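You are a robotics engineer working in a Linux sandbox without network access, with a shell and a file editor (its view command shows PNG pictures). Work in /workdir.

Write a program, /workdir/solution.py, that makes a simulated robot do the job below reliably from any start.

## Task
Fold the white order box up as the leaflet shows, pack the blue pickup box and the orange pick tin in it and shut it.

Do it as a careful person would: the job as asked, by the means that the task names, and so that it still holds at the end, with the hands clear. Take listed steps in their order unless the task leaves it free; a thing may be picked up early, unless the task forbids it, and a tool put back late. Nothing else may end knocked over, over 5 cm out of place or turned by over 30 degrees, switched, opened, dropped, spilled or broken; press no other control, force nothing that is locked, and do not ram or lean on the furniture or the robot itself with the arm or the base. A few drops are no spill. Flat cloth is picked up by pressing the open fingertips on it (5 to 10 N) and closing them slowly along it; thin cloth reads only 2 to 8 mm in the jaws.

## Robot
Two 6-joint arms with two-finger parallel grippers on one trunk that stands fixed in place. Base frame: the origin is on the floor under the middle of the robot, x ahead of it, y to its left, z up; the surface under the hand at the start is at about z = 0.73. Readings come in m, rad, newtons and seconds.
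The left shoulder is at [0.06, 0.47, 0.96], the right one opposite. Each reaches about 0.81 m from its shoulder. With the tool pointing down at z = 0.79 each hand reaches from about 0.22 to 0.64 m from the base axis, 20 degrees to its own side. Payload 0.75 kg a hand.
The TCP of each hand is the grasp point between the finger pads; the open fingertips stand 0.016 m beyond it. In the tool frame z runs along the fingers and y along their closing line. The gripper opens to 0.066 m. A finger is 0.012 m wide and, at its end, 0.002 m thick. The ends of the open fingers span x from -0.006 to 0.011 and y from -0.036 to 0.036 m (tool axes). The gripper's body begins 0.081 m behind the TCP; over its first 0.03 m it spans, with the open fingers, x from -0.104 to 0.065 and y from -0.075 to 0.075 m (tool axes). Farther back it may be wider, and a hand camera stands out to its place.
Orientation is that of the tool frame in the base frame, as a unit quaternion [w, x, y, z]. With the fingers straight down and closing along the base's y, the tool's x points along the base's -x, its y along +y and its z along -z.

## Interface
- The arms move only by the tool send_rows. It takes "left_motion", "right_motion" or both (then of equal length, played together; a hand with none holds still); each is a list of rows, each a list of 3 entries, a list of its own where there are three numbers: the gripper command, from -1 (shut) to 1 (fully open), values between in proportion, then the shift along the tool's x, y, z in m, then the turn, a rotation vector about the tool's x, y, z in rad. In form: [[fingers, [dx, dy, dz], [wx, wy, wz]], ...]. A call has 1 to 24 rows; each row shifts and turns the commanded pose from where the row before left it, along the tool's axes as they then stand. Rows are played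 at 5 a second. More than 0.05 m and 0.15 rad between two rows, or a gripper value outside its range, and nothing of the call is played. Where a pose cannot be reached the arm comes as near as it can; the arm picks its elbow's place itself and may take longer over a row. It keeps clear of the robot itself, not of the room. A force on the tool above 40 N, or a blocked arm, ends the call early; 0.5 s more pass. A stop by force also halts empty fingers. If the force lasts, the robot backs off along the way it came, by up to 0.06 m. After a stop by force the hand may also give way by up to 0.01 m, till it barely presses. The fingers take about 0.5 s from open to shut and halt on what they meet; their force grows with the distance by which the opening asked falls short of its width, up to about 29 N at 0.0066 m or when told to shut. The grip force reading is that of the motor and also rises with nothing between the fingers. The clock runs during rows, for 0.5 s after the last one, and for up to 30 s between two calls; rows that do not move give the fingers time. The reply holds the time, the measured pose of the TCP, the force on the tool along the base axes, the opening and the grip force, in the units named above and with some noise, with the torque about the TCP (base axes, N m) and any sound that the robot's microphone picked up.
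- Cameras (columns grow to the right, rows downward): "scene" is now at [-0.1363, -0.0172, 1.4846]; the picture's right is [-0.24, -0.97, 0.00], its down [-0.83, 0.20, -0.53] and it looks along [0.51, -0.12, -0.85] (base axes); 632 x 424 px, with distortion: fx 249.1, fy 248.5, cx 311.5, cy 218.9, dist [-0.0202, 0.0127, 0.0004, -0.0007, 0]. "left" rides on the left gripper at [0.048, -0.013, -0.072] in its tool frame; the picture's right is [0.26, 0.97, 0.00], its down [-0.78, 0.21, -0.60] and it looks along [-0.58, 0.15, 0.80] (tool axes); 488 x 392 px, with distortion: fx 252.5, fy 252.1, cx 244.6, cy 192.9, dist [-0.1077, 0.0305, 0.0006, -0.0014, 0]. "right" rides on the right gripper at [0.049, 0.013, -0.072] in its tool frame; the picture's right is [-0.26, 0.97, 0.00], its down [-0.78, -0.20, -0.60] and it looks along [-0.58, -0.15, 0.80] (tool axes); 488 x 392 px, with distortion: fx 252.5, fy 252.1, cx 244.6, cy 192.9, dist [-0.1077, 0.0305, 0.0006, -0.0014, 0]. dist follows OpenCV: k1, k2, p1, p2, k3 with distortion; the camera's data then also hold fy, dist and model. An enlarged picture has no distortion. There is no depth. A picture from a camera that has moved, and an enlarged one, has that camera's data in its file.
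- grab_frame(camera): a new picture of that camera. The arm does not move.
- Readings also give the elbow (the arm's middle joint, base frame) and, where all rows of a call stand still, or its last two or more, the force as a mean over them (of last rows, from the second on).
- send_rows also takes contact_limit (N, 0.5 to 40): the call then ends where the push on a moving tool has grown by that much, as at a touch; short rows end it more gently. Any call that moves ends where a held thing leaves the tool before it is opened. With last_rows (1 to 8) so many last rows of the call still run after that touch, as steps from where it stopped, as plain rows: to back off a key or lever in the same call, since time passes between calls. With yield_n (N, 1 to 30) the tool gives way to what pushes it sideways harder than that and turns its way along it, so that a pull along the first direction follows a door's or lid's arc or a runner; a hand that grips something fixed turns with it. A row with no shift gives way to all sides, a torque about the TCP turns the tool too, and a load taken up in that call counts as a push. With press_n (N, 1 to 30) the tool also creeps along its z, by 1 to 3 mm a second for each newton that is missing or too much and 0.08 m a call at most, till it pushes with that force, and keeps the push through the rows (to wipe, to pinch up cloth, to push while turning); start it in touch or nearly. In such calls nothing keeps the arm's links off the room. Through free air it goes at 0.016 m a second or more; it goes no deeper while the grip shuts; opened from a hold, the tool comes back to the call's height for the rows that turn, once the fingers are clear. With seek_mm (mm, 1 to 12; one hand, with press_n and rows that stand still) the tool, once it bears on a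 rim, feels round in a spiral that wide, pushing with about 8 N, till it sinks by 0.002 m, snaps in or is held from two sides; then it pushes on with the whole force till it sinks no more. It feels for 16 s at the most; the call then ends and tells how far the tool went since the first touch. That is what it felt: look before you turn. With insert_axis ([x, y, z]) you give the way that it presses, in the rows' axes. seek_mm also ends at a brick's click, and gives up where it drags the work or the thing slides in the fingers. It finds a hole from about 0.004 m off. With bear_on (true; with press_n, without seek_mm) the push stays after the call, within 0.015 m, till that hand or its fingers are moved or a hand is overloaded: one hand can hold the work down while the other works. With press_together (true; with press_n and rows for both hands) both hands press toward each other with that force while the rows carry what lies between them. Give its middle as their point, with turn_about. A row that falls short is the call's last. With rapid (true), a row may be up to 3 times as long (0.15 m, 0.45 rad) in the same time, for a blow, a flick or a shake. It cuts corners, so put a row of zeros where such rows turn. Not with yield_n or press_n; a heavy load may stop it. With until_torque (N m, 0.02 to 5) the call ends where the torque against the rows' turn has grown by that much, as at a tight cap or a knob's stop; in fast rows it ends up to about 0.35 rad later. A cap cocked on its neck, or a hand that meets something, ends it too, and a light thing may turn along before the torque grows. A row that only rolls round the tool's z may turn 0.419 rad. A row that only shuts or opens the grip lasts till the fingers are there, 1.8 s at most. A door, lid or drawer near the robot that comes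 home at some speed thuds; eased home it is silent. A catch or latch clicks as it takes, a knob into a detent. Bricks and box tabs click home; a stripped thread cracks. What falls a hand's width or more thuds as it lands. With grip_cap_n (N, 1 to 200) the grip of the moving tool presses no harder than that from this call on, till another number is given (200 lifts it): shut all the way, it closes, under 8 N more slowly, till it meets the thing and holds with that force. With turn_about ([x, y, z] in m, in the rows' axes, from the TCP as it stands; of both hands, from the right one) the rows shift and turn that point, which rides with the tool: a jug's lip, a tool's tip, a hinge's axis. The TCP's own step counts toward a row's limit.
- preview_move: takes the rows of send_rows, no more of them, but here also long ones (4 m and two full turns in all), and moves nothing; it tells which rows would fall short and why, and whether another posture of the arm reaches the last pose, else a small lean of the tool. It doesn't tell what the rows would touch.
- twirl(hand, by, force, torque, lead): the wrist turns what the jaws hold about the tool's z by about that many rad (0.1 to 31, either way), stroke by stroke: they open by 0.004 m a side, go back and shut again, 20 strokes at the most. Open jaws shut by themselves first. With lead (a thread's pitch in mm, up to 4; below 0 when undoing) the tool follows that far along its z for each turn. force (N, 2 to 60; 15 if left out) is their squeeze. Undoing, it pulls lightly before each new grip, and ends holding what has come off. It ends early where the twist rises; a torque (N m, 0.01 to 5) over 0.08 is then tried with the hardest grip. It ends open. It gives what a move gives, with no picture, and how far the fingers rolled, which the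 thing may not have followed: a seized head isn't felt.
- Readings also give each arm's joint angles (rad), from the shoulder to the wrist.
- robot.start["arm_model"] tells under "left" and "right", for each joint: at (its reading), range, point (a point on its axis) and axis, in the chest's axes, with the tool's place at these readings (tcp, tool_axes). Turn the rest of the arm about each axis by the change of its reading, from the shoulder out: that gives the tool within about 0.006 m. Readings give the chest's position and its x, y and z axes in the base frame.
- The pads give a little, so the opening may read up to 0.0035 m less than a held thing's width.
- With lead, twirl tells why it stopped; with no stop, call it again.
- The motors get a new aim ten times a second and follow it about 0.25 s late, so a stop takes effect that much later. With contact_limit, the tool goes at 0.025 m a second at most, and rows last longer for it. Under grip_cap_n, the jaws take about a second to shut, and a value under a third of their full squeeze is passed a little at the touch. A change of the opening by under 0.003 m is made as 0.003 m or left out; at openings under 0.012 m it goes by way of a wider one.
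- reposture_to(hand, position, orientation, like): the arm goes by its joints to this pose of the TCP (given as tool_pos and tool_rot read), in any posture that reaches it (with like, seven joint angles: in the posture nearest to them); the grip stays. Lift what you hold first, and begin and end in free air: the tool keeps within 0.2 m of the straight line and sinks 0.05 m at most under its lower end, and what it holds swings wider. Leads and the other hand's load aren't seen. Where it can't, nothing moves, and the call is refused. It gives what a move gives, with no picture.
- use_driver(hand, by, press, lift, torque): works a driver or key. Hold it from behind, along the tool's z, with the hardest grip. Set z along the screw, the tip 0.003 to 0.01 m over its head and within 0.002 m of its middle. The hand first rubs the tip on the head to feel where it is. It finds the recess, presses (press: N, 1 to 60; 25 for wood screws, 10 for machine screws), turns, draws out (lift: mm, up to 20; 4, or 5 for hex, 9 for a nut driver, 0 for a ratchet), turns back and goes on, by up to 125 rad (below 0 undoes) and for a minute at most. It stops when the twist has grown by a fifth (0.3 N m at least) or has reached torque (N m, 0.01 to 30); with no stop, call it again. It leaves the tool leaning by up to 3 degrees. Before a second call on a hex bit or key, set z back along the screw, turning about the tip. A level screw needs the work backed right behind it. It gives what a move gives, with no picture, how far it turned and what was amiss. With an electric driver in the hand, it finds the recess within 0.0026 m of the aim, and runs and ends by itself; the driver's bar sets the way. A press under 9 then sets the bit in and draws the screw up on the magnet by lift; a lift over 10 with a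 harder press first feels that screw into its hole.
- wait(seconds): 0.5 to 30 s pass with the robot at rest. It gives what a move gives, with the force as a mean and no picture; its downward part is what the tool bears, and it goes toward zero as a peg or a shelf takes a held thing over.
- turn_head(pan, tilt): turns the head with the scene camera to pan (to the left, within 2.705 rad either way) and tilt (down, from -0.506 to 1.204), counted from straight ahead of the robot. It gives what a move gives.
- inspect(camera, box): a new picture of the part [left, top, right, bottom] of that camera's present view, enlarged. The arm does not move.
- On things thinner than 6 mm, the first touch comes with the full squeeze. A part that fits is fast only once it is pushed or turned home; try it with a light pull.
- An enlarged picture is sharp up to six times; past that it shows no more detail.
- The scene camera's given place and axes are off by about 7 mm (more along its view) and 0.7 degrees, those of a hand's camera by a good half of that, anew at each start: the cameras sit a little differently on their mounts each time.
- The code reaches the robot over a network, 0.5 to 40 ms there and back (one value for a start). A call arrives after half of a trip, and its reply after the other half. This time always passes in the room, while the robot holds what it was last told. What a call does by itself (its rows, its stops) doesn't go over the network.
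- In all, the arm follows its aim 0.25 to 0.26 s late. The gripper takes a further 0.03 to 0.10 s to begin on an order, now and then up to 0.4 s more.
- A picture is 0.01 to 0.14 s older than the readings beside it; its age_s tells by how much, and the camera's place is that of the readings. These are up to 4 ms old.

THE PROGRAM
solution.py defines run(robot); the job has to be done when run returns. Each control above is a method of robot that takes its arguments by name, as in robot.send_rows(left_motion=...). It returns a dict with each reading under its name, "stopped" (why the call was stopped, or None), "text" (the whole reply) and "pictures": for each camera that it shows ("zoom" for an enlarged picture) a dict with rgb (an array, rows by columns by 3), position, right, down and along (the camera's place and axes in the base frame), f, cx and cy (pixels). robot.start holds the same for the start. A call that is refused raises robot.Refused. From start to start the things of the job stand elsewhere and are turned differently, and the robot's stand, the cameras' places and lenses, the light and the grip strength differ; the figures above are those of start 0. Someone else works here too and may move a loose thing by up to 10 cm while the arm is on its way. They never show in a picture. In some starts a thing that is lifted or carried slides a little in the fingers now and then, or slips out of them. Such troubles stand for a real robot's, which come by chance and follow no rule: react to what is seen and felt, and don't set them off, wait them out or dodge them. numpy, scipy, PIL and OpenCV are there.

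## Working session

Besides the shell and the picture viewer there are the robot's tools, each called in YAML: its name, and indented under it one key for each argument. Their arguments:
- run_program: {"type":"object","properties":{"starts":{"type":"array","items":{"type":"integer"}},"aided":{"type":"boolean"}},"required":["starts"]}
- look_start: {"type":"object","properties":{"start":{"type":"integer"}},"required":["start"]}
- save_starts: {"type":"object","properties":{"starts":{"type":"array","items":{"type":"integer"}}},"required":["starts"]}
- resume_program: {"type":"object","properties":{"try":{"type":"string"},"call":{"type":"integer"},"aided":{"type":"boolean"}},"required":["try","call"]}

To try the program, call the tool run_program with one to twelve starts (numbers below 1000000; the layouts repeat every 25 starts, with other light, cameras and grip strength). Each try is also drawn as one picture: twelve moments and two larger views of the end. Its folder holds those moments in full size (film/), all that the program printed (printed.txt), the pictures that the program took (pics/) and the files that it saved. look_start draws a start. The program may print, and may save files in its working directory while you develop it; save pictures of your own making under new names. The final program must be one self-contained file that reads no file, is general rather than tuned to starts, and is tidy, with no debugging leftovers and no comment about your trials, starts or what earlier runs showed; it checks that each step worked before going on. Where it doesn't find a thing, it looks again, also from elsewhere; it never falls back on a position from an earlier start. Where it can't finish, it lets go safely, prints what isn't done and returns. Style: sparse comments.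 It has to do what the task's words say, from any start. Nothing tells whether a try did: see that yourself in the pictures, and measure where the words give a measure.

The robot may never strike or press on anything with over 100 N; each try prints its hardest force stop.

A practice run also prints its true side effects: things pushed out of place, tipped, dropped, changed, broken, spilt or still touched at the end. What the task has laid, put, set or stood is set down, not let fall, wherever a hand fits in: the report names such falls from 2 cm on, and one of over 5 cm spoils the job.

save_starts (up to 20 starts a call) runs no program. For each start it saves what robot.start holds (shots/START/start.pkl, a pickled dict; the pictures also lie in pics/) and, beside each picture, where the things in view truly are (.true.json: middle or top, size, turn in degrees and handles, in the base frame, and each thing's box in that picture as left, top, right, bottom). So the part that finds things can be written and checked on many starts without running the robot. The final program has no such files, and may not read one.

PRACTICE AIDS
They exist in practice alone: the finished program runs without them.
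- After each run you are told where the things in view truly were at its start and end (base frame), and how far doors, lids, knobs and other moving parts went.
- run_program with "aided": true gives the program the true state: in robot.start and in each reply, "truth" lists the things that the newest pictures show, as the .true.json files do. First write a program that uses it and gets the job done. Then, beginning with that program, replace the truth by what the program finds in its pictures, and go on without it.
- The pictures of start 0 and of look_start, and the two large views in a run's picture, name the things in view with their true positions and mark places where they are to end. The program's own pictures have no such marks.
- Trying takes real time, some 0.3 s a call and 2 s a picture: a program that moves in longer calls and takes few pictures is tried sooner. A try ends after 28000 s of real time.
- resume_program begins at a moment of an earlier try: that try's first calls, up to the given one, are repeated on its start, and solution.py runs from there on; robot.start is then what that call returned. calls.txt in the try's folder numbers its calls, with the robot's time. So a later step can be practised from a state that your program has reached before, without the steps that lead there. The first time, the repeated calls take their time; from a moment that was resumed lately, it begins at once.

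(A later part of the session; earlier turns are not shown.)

run_program:
  starts: [10,26,29,15,37]
  aided: true

```text
start 10: the program ran to its end; ended at 413 s after 366 calls; force stops 0; side effects: none; picture: runs/073_start10/film.png
truly, at the start (base frame, m): white order box middle [0.447, 0.113, 0.731], turned 2.0 degrees; blue pickup box middle [0.499, -0.257, 0.749], turned -179.0 degrees; white order box inside top [0.447, 0.115, 0.733], turned 2.0 degrees; orange pick tin middle [0.501, -0.17, 0.747], turned 173.0 degrees; white order box left side middle [0.33, 0.109, 0.731], turned to 0.0 degrees (shut 90.0, open 0.0); white order box inner wall middle [0.453, -0.065, 0.731], turned to 0.0 degrees (shut 90.0, open 0.0); order board middle [0.5, -0.215, 0.734], turned 178.0 degrees; white order box wall top middle [0.452, -0.037, 0.731], turned to -0.0 degrees (shut 90.0, open 0.0); white order box left front ear middle [0.335, -0.013, 0.731], turned to -0.0 degrees (shut 90.0, open 0.0); white order box left back ear middle [0.326, 0.23, 0.731], turned to 0.0 degrees (shut 90.0, open 0.0); white order box front wall middle [0.451, -0.009, 0.731], turned to -0.0 degrees (shut 90.0, open 0.0); white order box back wall middle [0.443, 0.235, 0.731], turned to -0.0 degrees (shut 90.0, open 0.0); white order box right front ear middle [0.568, -0.005, 0.731], turned to -0.0 degrees (shut 90.0, open 0.0); white order box left lid wing middle [0.332, 0.351, 0.731], turned to 0.0 degrees (shut 90.0, open 0.0); white order box right side middle [0.564, 0.117, 0.731], turned to 0.0 degrees (shut 90.0, open 0.0); white order box lid middle [0.438, 0.351, 0.731], turned to 0.0 degrees (shut 90.0, open 0.0)
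truly, at the end (base frame, m): white order box middle [0.407, 0.071, 0.732], turned 3.0 degrees; blue pickup box middle [0.501, -0.268, 0.749], turned -177.0 degrees; white order box inside top [0.407, 0.073, 0.733], turned 3.0 degrees; orange pick tin middle [0.501, -0.181, 0.747], turned 175.0 degrees; white order box lid flap middle [0.387, 0.421, 0.732], turned to 0.0 degrees (shut 90.0, open 0.0); white order box left lid wing middle [0.287, 0.306, 0.732], turned to 1.3 degrees (shut 90.0, open 0.0); white order box lid middle [0.393, 0.309, 0.731], turned to 0.0 degrees (shut 90.0, open 0.0); white order box left front ear middle [0.313, -0.028, 0.769], turned to 88.6 degrees (shut 90.0, open 0.0); order board middle [0.501, -0.226, 0.734], turned 180.0 degrees; white order box inner wall middle [0.417, -0.107, 0.732], turned to 0.0 degrees (shut 90.0, open 0.0); white order box wall top middle [0.415, -0.079, 0.732], turned to 0.2 degrees (shut 90.0, open 0.0); white order box right lid wing middle [0.5, 0.318, 0.732], turned to 1.3 degrees (shut 90.0, open 0.0); white order box front wall middle [0.414, -0.05, 0.732], turned to 0.0 degrees (shut 90.0, open 0.0); white order box left back ear middle [0.302, 0.16, 0.768], turned to 86.7 degrees (shut 90.0, open 0.0); white order box right front ear middle [0.484, -0.018, 0.765], turned to 90.2 degrees (shut 90.0, open 0.0); white order box back wall middle [0.4, 0.193, 0.731], turned to -0.0 degrees (shut 90.0, open 0.0)
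truly, parts that move: white order box left side turns from 90 (shut) to 0 (open) degrees: 0 at the start, 0 to 125.1 on the way, 29.3 at the end; white order box inner wall turns from 90 (shut) to 0 (open) degrees: 0 at the start, 0 to 0.1 on the way, 0 at the end; white order box wall top turns from 90 (shut) to 0 (open) degrees: -0 at the start, -0.1 to 0.3 on the way, 0.2 at the end; white order box left front ear turns from 90 (shut) to 0 (open) degrees: -0 at the start, -0 to 168.1 on the way, 88.6 at the end; white order box left back ear turns from 90 (shut) to 0 (open) degrees: 0 at the start, 0 to 165.4 on the way, 86.7 at the end; white order box front wall turns from 90 (shut) to 0 (open) degrees: -0 at the start, -0 to 2.1 on the way, 0 at the end; white order box back wall turns from 90 (shut) to 0 (open) degrees: -0 at the start, -0 to 9.7 on the way, -0 at the end; white order box right front ear turns from 90 (shut) to 0 (open) degrees: -0 at the start, -2.1 to 172 on the way, 90.2 at the end

[3 4s] found 453 118 1.9  err 6 3 -0.2 ;
[12 17s] look 436 117 8.3 ;
[21 28s] look 435 122 11.0 ; cal [0.9, 0.9, 0.9, 0.9, 0.9, 0.9, 1.0, 0.9, 0.6, 0.9, 1.0, 1.0, 1.0, 1.0] [0.6, 0.0, 0.0, -1.6, 0.9, 0.0] [-0.4, -0.2, 0.3, 1.6, -0.2, -2.4] w66/66;
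[75 103s] calibrated 433 122 11.4  err -2 0 0.4 ;
[76 103s] look 435 122 11.0 ; engaged 50 [51, 0] w0/51; pried RS32 w0/51;
[96 130s] look 436 123 10.7 RS8; engaged 48 [46, -1] w51/0; pried LS29 w50/0;
[118 156s] look 436 123 10.7 LS7; engaged 46 [46, 0] w36/0; swept RS136 w35/0;
[152 185s] look 432 123 13.2 RS70; engaged 48 [50, 1] w0/38; swept LS125 w0/36;
[182 211s] look 441 125 17.1 LS63;
[191 225s] look 409 90 5.0 ;
[200 236s] look 407 88 3.0 ;
[209 248s] look 405 87 1.2 ; round RBE169 w15/0; round LBE165 w16/0;
[230 276s] look 406 88 0.6 RBE89 LBE87;
[231 276s] look 406 88 0.6 RBE89 LBE87; round RFE172 w0/15; round LFE168 w0/14;
[252 303s] look 406 89 1.2 RFE90 LFE90;
[253 303s] look 406 89 1.2 RFE90 LFE90; tipped LS50 FW-0 w0/0; over FW-0 WT0 IW0 w0/56; down FW0 WT0 IW0 LFE95 RFE90 w3/33; vice FW0 WT0 IW0 w3/0; press 0 FW0 WT0 IW0 w0/0; press 0 FW0 WT0 IW0 w0/0; press 0 FW0 WT0 IW0 w0/0; press 0 FW0 WT0 IW0 w0/0; press 0 FW0 WT0 IW0 w0/0;
[361 410s] look 407 73 3.0 FW0 WT0 IW0;Not done: the tabs of the front wall did not click in
  at []

[362 410s] look 407 73 3.0 ;

start 26: the program ran to its end; ended at 451 s after 397 calls; force stops 0; side effects: none; picture: runs/073_start26/film.png
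truly, at the start (base frame, m): white order box middle [0.33, 0.038, 0.731], turned 33.0 degrees; blue pickup box middle [0.468, -0.269, 0.749], turned 49.0 degrees; white order box inside top [0.329, 0.039, 0.733], turned 33.0 degrees; orange pick tin middle [0.53, -0.33, 0.747], turned 41.0 degrees; order board middle [0.498, -0.299, 0.734], turned 46.0 degrees; white order box left side middle [0.232, -0.025, 0.731], turned to 0.0 degrees (shut 90.0, open 0.0); white order box left front ear middle [0.298, -0.128, 0.731], turned to 0.0 degrees (shut 90.0, open 0.0); white order box inner wall middle [0.426, -0.112, 0.731], turned to -0.0 degrees (shut 90.0, open 0.0); white order box back wall middle [0.264, 0.14, 0.731], turned to -0.0 degrees (shut 90.0, open 0.0); white order box front wall middle [0.396, -0.064, 0.731], turned to -0.0 degrees (shut 90.0, open 0.0); white order box left back ear middle [0.166, 0.077, 0.731], turned to 0.0 degrees (shut 90.0, open 0.0); white order box wall top middle [0.411, -0.088, 0.731], turned to -0.0 degrees (shut 90.0, open 0.0); white order box right side middle [0.428, 0.101, 0.731], turned to -0.0 degrees (shut 90.0, open 0.0); white order box right back ear middle [0.362, 0.203, 0.731], turned to 0.0 degrees (shut 90.0, open 0.0); white order box right front ear middle [0.494, -0.002, 0.731], turned to -0.0 degrees (shut 90.0, open 0.0); white order box lid middle [0.201, 0.238, 0.731], turned to 0.0 degrees (shut 90.0, open 0.0)
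truly, at the end (base frame, m): white order box middle [0.415, 0.079, 0.732], turned -1.0 degrees; blue pickup box middle [0.468, -0.269, 0.749], turned 49.0 degrees; white order box inside top [0.415, 0.081, 0.733], turned -1.0 degrees; orange pick tin middle [0.53, -0.33, 0.747], turned 41.0 degrees; white order box lid flap middle [0.422, 0.43, 0.732], turned to 0.1 degrees (shut 90.0, open 0.0); white order box left lid wing middle [0.313, 0.323, 0.732], turned to 1.3 degrees (shut 90.0, open 0.0); white order box lid middle [0.42, 0.318, 0.731], turned to -0.0 degrees (shut 90.0, open 0.0); order board middle [0.498, -0.299, 0.734], turned 46.0 degrees; white order box wall top middle [0.414, -0.014, 0.782], turned to 78.7 degrees (shut 90.0, open 0.0); white order box left front ear middle [0.351, -0.013, 0.757], turned to 89.6 degrees (shut 90.0, open 0.0); white order box front wall middle [0.413, -0.017, 0.757], turned to 89.5 degrees (shut 90.0, open 0.0); white order box inner wall middle [0.414, -0.01, 0.758], turned to 100.3 degrees (shut 90.0, open 0.0); white order box right lid wing middle [0.527, 0.319, 0.732], turned to 1.3 degrees (shut 90.0, open 0.0); white order box left back ear middle [0.353, 0.173, 0.757], turned to 92.0 degrees (shut 90.0, open 0.0); white order box right front ear middle [0.476, -0.015, 0.757], turned to 89.6 degrees (shut 90.0, open 0.0); white order box back wall middle [0.418, 0.201, 0.731], turned to -0.0 degrees (shut 90.0, open 0.0)
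truly, parts that move: white order box left side turns from 90 (shut) to 0 (open) degrees: 0 at the start, -0.1 to 124.9 on the way, 88.6 at the end; white order box left front ear turns from 90 (shut) to 0 (open) degrees: 0 at the start, 0 to 168 on the way, 89.6 at the end; white order box inner wall turns from 90 (shut) to 0 (open) degrees: -0 at the start, -0 to 110.2 on the way, 100.3 at the end; white order box back wall turns from 90 (shut) to 0 (open) degrees: -0 at the start, -2.8 to 10.3 on the way, -0 at the end; white order box front wall turns from 90 (shut) to 0 (open) degrees: -0 at the start, -0 to 90.5 on the way, 89.5 at the end; white order box left back ear turns from 90 (shut) to 0 (open) degrees: 0 at the start, 0 to 171.8 on the way, 92 at the end; white order box wall top turns from 90 (shut) to 0 (open) degrees: -0 at the start, -0.1 to 98.1 on the way, 78.7 at the end; white order box right side turns from 90 (shut) to 0 (open) degrees: -0 at the start, -0 to 135 on the way, 88.7 at the end

[5 7s] found 332 40 33.1  err 3 1 0.3 ;
[16 23s] look 445 108 28.0 ;
[25 36s] look 445 116 17.8 ;
[34 48s] look 440 117 15.3 ; cal [0.9, 0.9, 1.0, 1.0, 1.0, 0.9, 0.9, 0.9, 0.6, 0.8, 1.0, 1.0, 1.0, 1.0] [1.3, -0.0, 0.1, -2.0, 0.5, 2.9] [-0.1, -0.2, 0.6, 1.4, -2.7, -2.6] w66/66;
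[90 124s] calibrated 441 119 15.9  err 1 2 0.5 ;
[91 124s] look 440 117 15.3 ; engaged 50 [46, 1] w0/50; pried RS33 w0/50;
[111 151s] look 442 117 15.0 RS9; engaged 47 [50, 0] w50/0; pried LS26 w50/0;
[133 176s] look 441 117 16.0 LS6; engaged 46 [47, 0] w36/0; swept RS135 w35/0;
[165 204s] look 435 117 18.4 RS69;
[174 215s] look 438 117 15.3 ; engaged 48 [47, 1] w0/37; swept LS125 w0/36;
[204 241s] look 446 121 18.5 LS62;
[213 255s] look 411 87 5.1 ;
[222 266s] look 406 86 3.3 ;
[231 277s] look 403 86 0.9 ; round RBE166 w16/0; round LBE172 w14/0;
[252 305s] look 406 86 0.3 RBE90 LBE92;
[253 305s] look 406 86 0.3 RBE90 LBE92;
[262 318s] look 403 87 -0.6 ; round RFE166 w0/15; round LFE168 w0/16;
[283 343s] look 404 87 -0.3 RFE87 LFE89;
[284 343s] look 404 87 -0.3 RFE87 LFE89; tipped LS92 FW40 w3/0; over FW90 WT65 IW14 w3/57; down FW90 WT97 IW57 LFE90 RFE90 w3/33; vice FW90 WT70 IW110 w3/9; press 0 FW90 WT74 IW106 w0/8; press 0 FW90 WT75 IW105 w0/8; press 0 FW90 WT76 IW104 w0/9; press 0 FW90 WT77 IW103 w0/9; press 0 FW90 WT78 IW103 w0/8;
[392 449s] look 415 81 -0.9 FW90 WT79 IW100;Not done: the tabs of the front wall did not click in
  at []

[393 449s] look 415 81 -0.9 ;

start 29: the program ran to its end; ended at 452 s after 402 calls; force stops 0; side effects: none; picture: runs/073_start29/film.png
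truly, at the start (base frame, m): white order box middle [0.418, 0.097, 0.731], turned 10.0 degrees; blue pickup box middle [0.538, -0.286, 0.749], turned -108.0 degrees; white order box inside top [0.418, 0.098, 0.733], turned 10.0 degrees; orange pick tin middle [0.457, -0.255, 0.747], turned -116.0 degrees; order board middle [0.499, -0.271, 0.734], turned -111.0 degrees; white order box back wall middle [0.397, 0.217, 0.731], turned to -0.0 degrees (shut 90.0, open 0.0); white order box left side middle [0.303, 0.076, 0.731], turned to 0.0 degrees (shut 90.0, open 0.0); white order box left back ear middle [0.282, 0.196, 0.731], turned to 0.0 degrees (shut 90.0, open 0.0); white order box right side middle [0.533, 0.117, 0.731], turned to 0.0 degrees (shut 90.0, open 0.0); white order box front wall middle [0.439, -0.023, 0.731], turned to -0.0 degrees (shut 90.0, open 0.0); white order box right back ear middle [0.511, 0.236, 0.731], turned to 0.0 degrees (shut 90.0, open 0.0); white order box left front ear middle [0.324, -0.044, 0.731], turned to -0.0 degrees (shut 90.0, open 0.0); white order box wall top middle [0.444, -0.051, 0.731], turned to -0.0 degrees (shut 90.0, open 0.0); white order box lid middle [0.376, 0.331, 0.731], turned to 0.0 degrees (shut 90.0, open 0.0); white order box right front ear middle [0.554, -0.004, 0.731], turned to -0.0 degrees (shut 90.0, open 0.0); white order box inner wall middle [0.449, -0.079, 0.731], turned to 0.0 degrees (shut 90.0, open 0.0)
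truly, at the end (base frame, m): white order box middle [0.42, 0.079, 0.732], turned -2.0 degrees; blue pickup box middle [0.538, -0.286, 0.749], turned -108.0 degrees; white order box inside top [0.42, 0.081, 0.733], turned -2.0 degrees; orange pick tin middle [0.457, -0.255, 0.747], turned -116.0 degrees; white order box lid flap middle [0.43, 0.429, 0.732], turned to 0.1 degrees (shut 90.0, open 0.0); white order box left lid wing middle [0.32, 0.324, 0.732], turned to 1.3 degrees (shut 90.0, open 0.0); order board middle [0.499, -0.271, 0.734], turned -111.0 degrees; white order box lid middle [0.427, 0.318, 0.731], turned to 0.0 degrees (shut 90.0, open 0.0); white order box inner wall middle [0.415, -0.099, 0.732], turned to 0.0 degrees (shut 90.0, open 0.0); white order box left front ear middle [0.312, -0.01, 0.767], turned to 91.8 degrees (shut 90.0, open 0.0); white order box wall top middle [0.416, -0.071, 0.732], turned to 0.1 degrees (shut 90.0, open 0.0); white order box front wall middle [0.417, -0.042, 0.732], turned to 0.0 degrees (shut 90.0, open 0.0); white order box left back ear middle [0.317, 0.178, 0.766], turned to 85.4 degrees (shut 90.0, open 0.0); white order box right lid wing middle [0.534, 0.318, 0.732], turned to 1.3 degrees (shut 90.0, open 0.0); white order box right front ear middle [0.501, -0.015, 0.769], turned to 91.8 degrees (shut 90.0, open 0.0)
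truly, parts that move: white order box back wall turns from 90 (shut) to 0 (open) degrees: -0 at the start, -0 to 10.7 on the way, -0 at the end; white order box left side turns from 90 (shut) to 0 (open) degrees: 0 at the start, 0 to 123.8 on the way, 18.8 at the end; white order box left back ear turns from 90 (shut) to 0 (open) degrees: 0 at the start, 0 to 149.5 on the way, 85.4 at the end; white order box right side turns from 90 (shut) to 0 (open) degrees: 0 at the start, 0 to 131.2 on the way, 52.5 at the end; white order box front wall turns from 90 (shut) to 0 (open) degrees: -0 at the start, -0 to 2.3 on the way, 0 at the end; white order box right back ear turns from 90 (shut) to 0 (open) degrees: 0 at the start, 0 to 167.1 on the way, 82.9 at the end; white order box left front ear turns from 90 (shut) to 0 (open) degrees: -0 at the start, -0 to 172 on the way, 91.8 at the end; white order box wall top turns from 90 (shut) to 0 (open) degrees: -0 at the start, -0.1 to 0.1 on the way, 0.1 at the end

[3 4s] found 421 81 9.6  err 3 -18 -0.5 ;
[12 17s] look 434 131 13.5 ; cal [0.9, 0.6, 0.9, 0.9, 1.0, 1.0, 0.8, 0.9, 0.6, 1.0, 1.0, 0.8, 1.0, 1.0] [0.2, -0.0, 0.0, -3.1, -1.0, -1.7] [0.4, 0.4, -0.5, -2.7, 2.7, -3.4] w66/66;
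[66 90s] calibrated 432 123 12.7  err -2 -8 -0.8 ;
[67 90s] look 434 131 13.5 ; engaged 50 [53, 1] w0/53; pried RS34 w0/52;
[87 117s] look 434 131 13.5 RS10; engaged 47 [45, 0] w52/0; pried LS31 w51/0;
[109 141s] look 435 131 13.2 LS8; engaged 45 [43, 1] w36/0; swept RS131 w35/0;
[141 168s] look 429 130 16.6 RS68;
[150 180s] look 433 121 13.8 ; engaged 48 [52, 0] w0/38; swept LS124 w0/37;
[180 205s] look 443 124 18.7 LS62;
[189 219s] look 408 88 5.9 ;
[198 230s] look 406 88 2.4 ;
[207 242s] look 404 87 1.2 ; round RBE167 w14/0; round LBE150 w15/0;
[228 270s] look 400 85 3.9 RBE90 LBE86;
[229 270s] look 400 85 3.9 RBE90 LBE86;
[238 282s] look 399 84 1.8 ;
[247 294s] look 399 84 0.6 ; (left the tool) w0/15; round RFE166 w0/15; round LFE172 w0/15;
[270 320s] look 411 90 5.9 RFE92 LFE91;
[271 320s] look 411 90 5.9 RFE92 LFE91;
[280 332s] look 407 87 2.1 ;
[289 344s] look 404 87 1.2 ; tipped LS39 FW-0 w8/0; over FW-0 WT0 IW0 w0/56; down FW0 WT0 IW0 LFE91 RFE92 w0/34; vice FW0 WT0 IW0 w0/0; press 0 FW-0 WT0 IW0 w0/0; press 0 FW0 WT0 IW0 w0/0; press 0 FW0 WT0 IW0 w0/0; press 0 FW0 WT0 IW0 w0/0; press 0 FW0 WT0 IW0 w0/0;
[397 449s] look 420 81 -1.8 FW0 WT0 IW0;Not done: the tabs of the front wall did not click in
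  at []

[398 449s] look 420 81 -1.8 ;

start 15: the program ran to its end; ended at 406 s after 366 calls; force stops 0; side effects: none; picture: runs/073_start15/film.png
truly, at the start (base frame, m): white order box middle [0.453, 0.127, 0.731], turned -6.0 degrees; blue pickup box middle [0.388, -0.248, 0.749], turned 149.0 degrees; white order box inside top [0.453, 0.129, 0.733], turned -6.0 degrees; orange pick tin middle [0.437, -0.176, 0.747], turned 141.0 degrees; white order box left side middle [0.337, 0.139, 0.731], turned to 0.0 degrees (shut 90.0, open 0.0); white order box left front ear middle [0.325, 0.017, 0.731], turned to -0.0 degrees (shut 90.0, open 0.0); white order box left back ear middle [0.349, 0.259, 0.731], turned to 0.0 degrees (shut 90.0, open 0.0); white order box front wall middle [0.441, 0.006, 0.731], turned to -0.0 degrees (shut 90.0, open 0.0); white order box back wall middle [0.465, 0.249, 0.731], turned to -0.0 degrees (shut 90.0, open 0.0); white order box wall top middle [0.438, -0.022, 0.731], turned to -0.0 degrees (shut 90.0, open 0.0); order board middle [0.412, -0.213, 0.734], turned 146.0 degrees; white order box inner wall middle [0.436, -0.05, 0.731], turned to 0.0 degrees (shut 90.0, open 0.0); white order box right side middle [0.569, 0.116, 0.731], turned to 0.0 degrees (shut 90.0, open 0.0); white order box left lid wing middle [0.37, 0.378, 0.731], turned to 0.0 degrees (shut 90.0, open 0.0); white order box lid middle [0.476, 0.365, 0.731], turned to 0.0 degrees (shut 90.0, open 0.0); white order box right front ear middle [0.557, -0.006, 0.731], turned to -0.0 degrees (shut 90.0, open 0.0)
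truly, at the end (base frame, m): white order box middle [0.421, 0.076, 0.732], turned -1.0 degrees; blue pickup box middle [0.387, -0.248, 0.749], turned 159.0 degrees; white order box inside top [0.421, 0.078, 0.733], turned -1.0 degrees; orange pick tin middle [0.423, -0.168, 0.747], turned 151.0 degrees; order board middle [0.404, -0.21, 0.734], turned 156.0 degrees; white order box lid flap middle [0.426, 0.427, 0.732], turned to 0.0 degrees (shut 90.0, open 0.0); white order box left lid wing middle [0.318, 0.319, 0.732], turned to 1.3 degrees (shut 90.0, open 0.0); white order box inner wall middle [0.419, -0.101, 0.743], turned to 0.0 degrees (shut 90.0, open 0.0); white order box lid middle [0.424, 0.315, 0.731], turned to 0.0 degrees (shut 90.0, open 0.0); white order box left front ear middle [0.347, -0.018, 0.765], turned to 85.0 degrees (shut 90.0, open 0.0); white order box wall top middle [0.42, -0.073, 0.739], turned to 0.9 degrees (shut 90.0, open 0.0); white order box front wall middle [0.42, -0.045, 0.735], turned to 7.7 degrees (shut 90.0, open 0.0); white order box left back ear middle [0.348, 0.173, 0.765], turned to 85.6 degrees (shut 90.0, open 0.0); white order box right lid wing middle [0.531, 0.317, 0.732], turned to 1.3 degrees (shut 90.0, open 0.0); white order box right front ear middle [0.493, -0.018, 0.765], turned to 89.2 degrees (shut 90.0, open 0.0); white order box back wall middle [0.423, 0.198, 0.732], turned to -0.0 degrees (shut 90.0, open 0.0)
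truly, parts that move: white order box left side turns from 90 (shut) to 0 (open) degrees: 0 at the start, 0 to 136.5 on the way, 68.7 at the end; white order box left front ear turns from 90 (shut) to 0 (open) degrees: -0 at the start, -3.3 to 162.2 on the way, 85 at the end; white order box left back ear turns from 90 (shut) to 0 (open) degrees: 0 at the start, -3.2 to 163.9 on the way, 85.6 at the end; white order box front wall turns from 90 (shut) to 0 (open) degrees: -0 at the start, -0 to 39.3 on the way, 7.7 at the end; white order box back wall turns from 90 (shut) to 0 (open) degrees: -0 at the start, -2.8 to 10.4 on the way, -0 at the end; white order box wall top turns from 90 (shut) to 0 (open) degrees: -0 at the start, -0.1 to 1.2 on the way, 0.9 at the end; white order box inner wall turns from 90 (shut) to 0 (open) degrees: 0 at the start, 0 to 0.1 on the way, 0 at the end; white order box right side turns from 90 (shut) to 0 (open) degrees: 0 at the start, 0 to 134.7 on the way, 69.6 at the end

[3 4s] found 457 124 -5.7  err 4 -5 0.3 ;
[12 18s] look 429 127 6.5 ;
[21 29s] look 431 125 10.1 ; cal [0.9, 0.8, 0.8, 0.9, 1.0, 1.0, 1.0, 0.9, 0.6, 1.0, 1.0, 0.9, 1.0, 1.0] [-1.4, 0.2, -0.1, 3.2, 0.5, -3.8] [-0.3, -0.2, 0.1, 0.9, 1.0, -0.2] w66/66;
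[75 102s] calibrated 427 123 9.7  err -4 -1 -0.5 ;
[76 102s] look 431 125 10.1 ; engaged 50 [53, 1] w0/52; pried RS32 w0/52;
[96 128s] look 432 125 9.6 RS9; engaged 47 [44, 0] w51/0; pried LS34 w51/0;
[118 154s] look 432 125 9.5 LS9; engaged 46 [44, 0] w37/0; swept RS135 w37/0;
[152 183s] look 428 125 11.7 RS69; engaged 47 [52, 1] w0/38; swept LS136 w0/37;
[182 208s] look 433 126 14.0 LS70;
[191 220s] look 412 95 3.6 ;
[200 232s] look 408 92 1.2 ;
[209 243s] look 404 91 0.3 ; round RBE171 w15/0; round LBE164 w16/0;
[230 270s] look 404 91 0.3 RBE90 LBE86;
[231 270s] look 404 91 0.3 RBE90 LBE86; round RFE172 w0/16; round LFE162 w0/16;
[252 296s] look 404 90 0.3 RFE90 LFE85;
[253 296s] look 404 90 0.3 RFE90 LFE85; tipped LS92 FW39 w3/0; over FW8 WT1 IW0 w3/56; down FW8 WT1 IW0 LFE90 RFE89 w3/33; vice FW8 WT1 IW0 w3/0; press 0 FW8 WT1 IW0 w0/0; press 0 FW8 WT1 IW0 w0/0; press 0 FW8 WT1 IW0 w0/0; press 0 FW8 WT1 IW0 w0/0; press 0 FW8 WT1 IW0 w0/0;
[361 404s] look 421 78 -0.9 FW8 WT1 IW0;Not done: the tabs of the front wall did not click in
  at []

[362 404s] look 421 78 -0.9 ;

start 37: the program ran to its end; ended at 436 s after 386 calls; force stops 0; side effects: none; picture: runs/073_start37/film.png
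truly, at the start (base frame, m): white order box middle [0.404, 0.08, 0.731], turned 20.0 degrees; blue pickup box middle [0.461, -0.291, 0.749], turned 123.0 degrees; white order box inside top [0.404, 0.081, 0.733], turned 20.0 degrees; orange pick tin middle [0.537, -0.248, 0.747], turned 115.0 degrees; order board middle [0.497, -0.27, 0.734], turned 120.0 degrees; white order box left side middle [0.295, 0.04, 0.731], turned to 0.0 degrees (shut 90.0, open 0.0); white order box left back ear middle [0.253, 0.154, 0.731], turned to 0.0 degrees (shut 90.0, open 0.0); white order box left front ear middle [0.337, -0.075, 0.731], turned to -0.0 degrees (shut 90.0, open 0.0); white order box back wall middle [0.362, 0.194, 0.731], turned to -0.0 degrees (shut 90.0, open 0.0); white order box inner wall middle [0.465, -0.087, 0.731], turned to 0.0 degrees (shut 90.0, open 0.0); white order box front wall middle [0.446, -0.035, 0.731], turned to -0.0 degrees (shut 90.0, open 0.0); white order box wall top middle [0.456, -0.061, 0.731], turned to -0.0 degrees (shut 90.0, open 0.0); white order box left lid wing middle [0.221, 0.27, 0.731], turned to 0.0 degrees (shut 90.0, open 0.0); white order box right side middle [0.514, 0.12, 0.731], turned to 0.0 degrees (shut 90.0, open 0.0); white order box lid middle [0.322, 0.304, 0.731], turned to -0.0 degrees (shut 90.0, open 0.0); white order box right back ear middle [0.472, 0.234, 0.731], turned to 0.0 degrees (shut 90.0, open 0.0)
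truly, at the end (base frame, m): white order box middle [0.41, 0.083, 0.732], turned 2.0 degrees; blue pickup box middle [0.461, -0.291, 0.749], turned 123.0 degrees; white order box inside top [0.41, 0.085, 0.733], turned 2.0 degrees; orange pick tin middle [0.537, -0.248, 0.747], turned 115.0 degrees; white order box lid flap middle [0.398, 0.433, 0.732], turned to 0.0 degrees (shut 90.0, open 0.0); white order box left lid wing middle [0.295, 0.321, 0.732], turned to 1.3 degrees (shut 90.0, open 0.0); white order box lid middle [0.402, 0.321, 0.731], turned to 0.0 degrees (shut 90.0, open 0.0); order board middle [0.497, -0.27, 0.734], turned 120.0 degrees; white order box inner wall middle [0.416, -0.095, 0.732], turned to 0.0 degrees (shut 90.0, open 0.0); white order box left front ear middle [0.308, -0.013, 0.768], turned to 90.9 degrees (shut 90.0, open 0.0); white order box wall top middle [0.415, -0.067, 0.732], turned to 0.2 degrees (shut 90.0, open 0.0); white order box right lid wing middle [0.508, 0.328, 0.732], turned to 1.3 degrees (shut 90.0, open 0.0); white order box left back ear middle [0.301, 0.173, 0.766], turned to 88.2 degrees (shut 90.0, open 0.0); white order box front wall middle [0.414, -0.039, 0.732], turned to 0.0 degrees (shut 90.0, open 0.0); white order box back wall middle [0.406, 0.205, 0.732], turned to -0.0 degrees (shut 90.0, open 0.0); white order box right front ear middle [0.486, -0.008, 0.765], turned to 89.3 degrees (shut 90.0, open 0.0)
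truly, parts that move: white order box left side turns from 90 (shut) to 0 (open) degrees: 0 at the start, 0 to 123.8 on the way, 19.8 at the end; white order box left back ear turns from 90 (shut) to 0 (open) degrees: 0 at the start, 0 to 168.5 on the way, 88.2 at the end; white order box left front ear turns from 90 (shut) to 0 (open) degrees: -0 at the start, -0 to 170.2 on the way, 90.9 at the end; white order box back wall turns from 90 (shut) to 0 (open) degrees: -0 at the start, -0 to 10.2 on the way, -0 at the end; white order box inner wall turns from 90 (shut) to 0 (open) degrees: 0 at the start, 0 to 0 on the way, 0 at the end; white order box front wall turns from 90 (shut) to 0 (open) degrees: -0 at the start, -0 to 2.1 on the way, 0 at the end; white order box wall top turns from 90 (shut) to 0 (open) degrees: -0 at the start, -0.1 to 0.3 on the way, 0.2 at the end; white order box left lid wing turns from 90 (shut) to 0 (open) degrees: 0 at the start, 0 to 2.1 on the way, 1.3 at the end

[5 6s] found 408 83 18.3  err 4 2 -1.7 ;
[14 19s] look 434 112 17.2 ;
[23 30s] look 436 113 14.7 ; cal [0.9, 0.8, 0.9, 0.9, 0.9, 1.0, 1.0, 0.9, 0.6, 0.6, 0.9, 1.0, 1.0, 1.0] [-0.5, 0.1, 0.1, 1.8, 0.4, -0.7] [0.8, 0.4, -0.4, -1.5, -0.2, -4.9] w66/66;
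[79 107s] calibrated 433 113 15.0  err -2 -0 0.3 ;
[80 107s] look 436 113 14.7 ; engaged 50 [51, 1] w0/53; pried RS33 w0/52;
[100 133s] look 436 114 14.8 RS9; engaged 47 [46, 0] w52/0; pried LS27 w50/0;
[122 159s] look 437 114 14.4 LS7; engaged 46 [45, 0] w36/0; swept RS135 w35/0;
[154 186s] look 433 114 17.4 RS69;
[163 198s] look 436 116 15.3 ; engaged 48 [50, 1] w0/37; swept LS124 w0/36;
[193 223s] look 446 120 19.4 LS62;
[202 237s] look 405 87 5.4 ;
[211 249s] look 404 86 2.1 ;
[220 261s] look 403 87 1.5 ; round RBE169 w16/0; round LBE168 w16/0;
[241 288s] look 405 86 0.3 RBE89 LBE89;
[242 288s] look 405 86 0.3 RBE89 LBE89; round RFE171 w0/16; round LFE170 w0/14;
[263 314s] look 406 87 0.9 RFE90 LFE91;
[264 314s] look 406 87 0.9 RFE90 LFE91;
[273 327s] look 403 86 0.0 ; tipped LS48 FW-0 w0/0; over FW-0 WT0 IW0 w0/56; down FW0 WT0 IW0 LFE95 RFE90 w3/33; vice FW0 WT0 IW0 w3/0; press 0 FW0 WT0 IW0 w0/0; press 0 FW0 WT0 IW0 w0/0; press 0 FW0 WT0 IW0 w0/0; press 0 FW0 WT0 IW0 w0/0; press 0 FW0 WT0 IW0 w0/0;
[381 434s] look 410 85 1.8 FW0 WT0 IW0;Not done: the tabs of the front wall did not click in
  at []

[382 434s] look 410 85 1.8 ;
```

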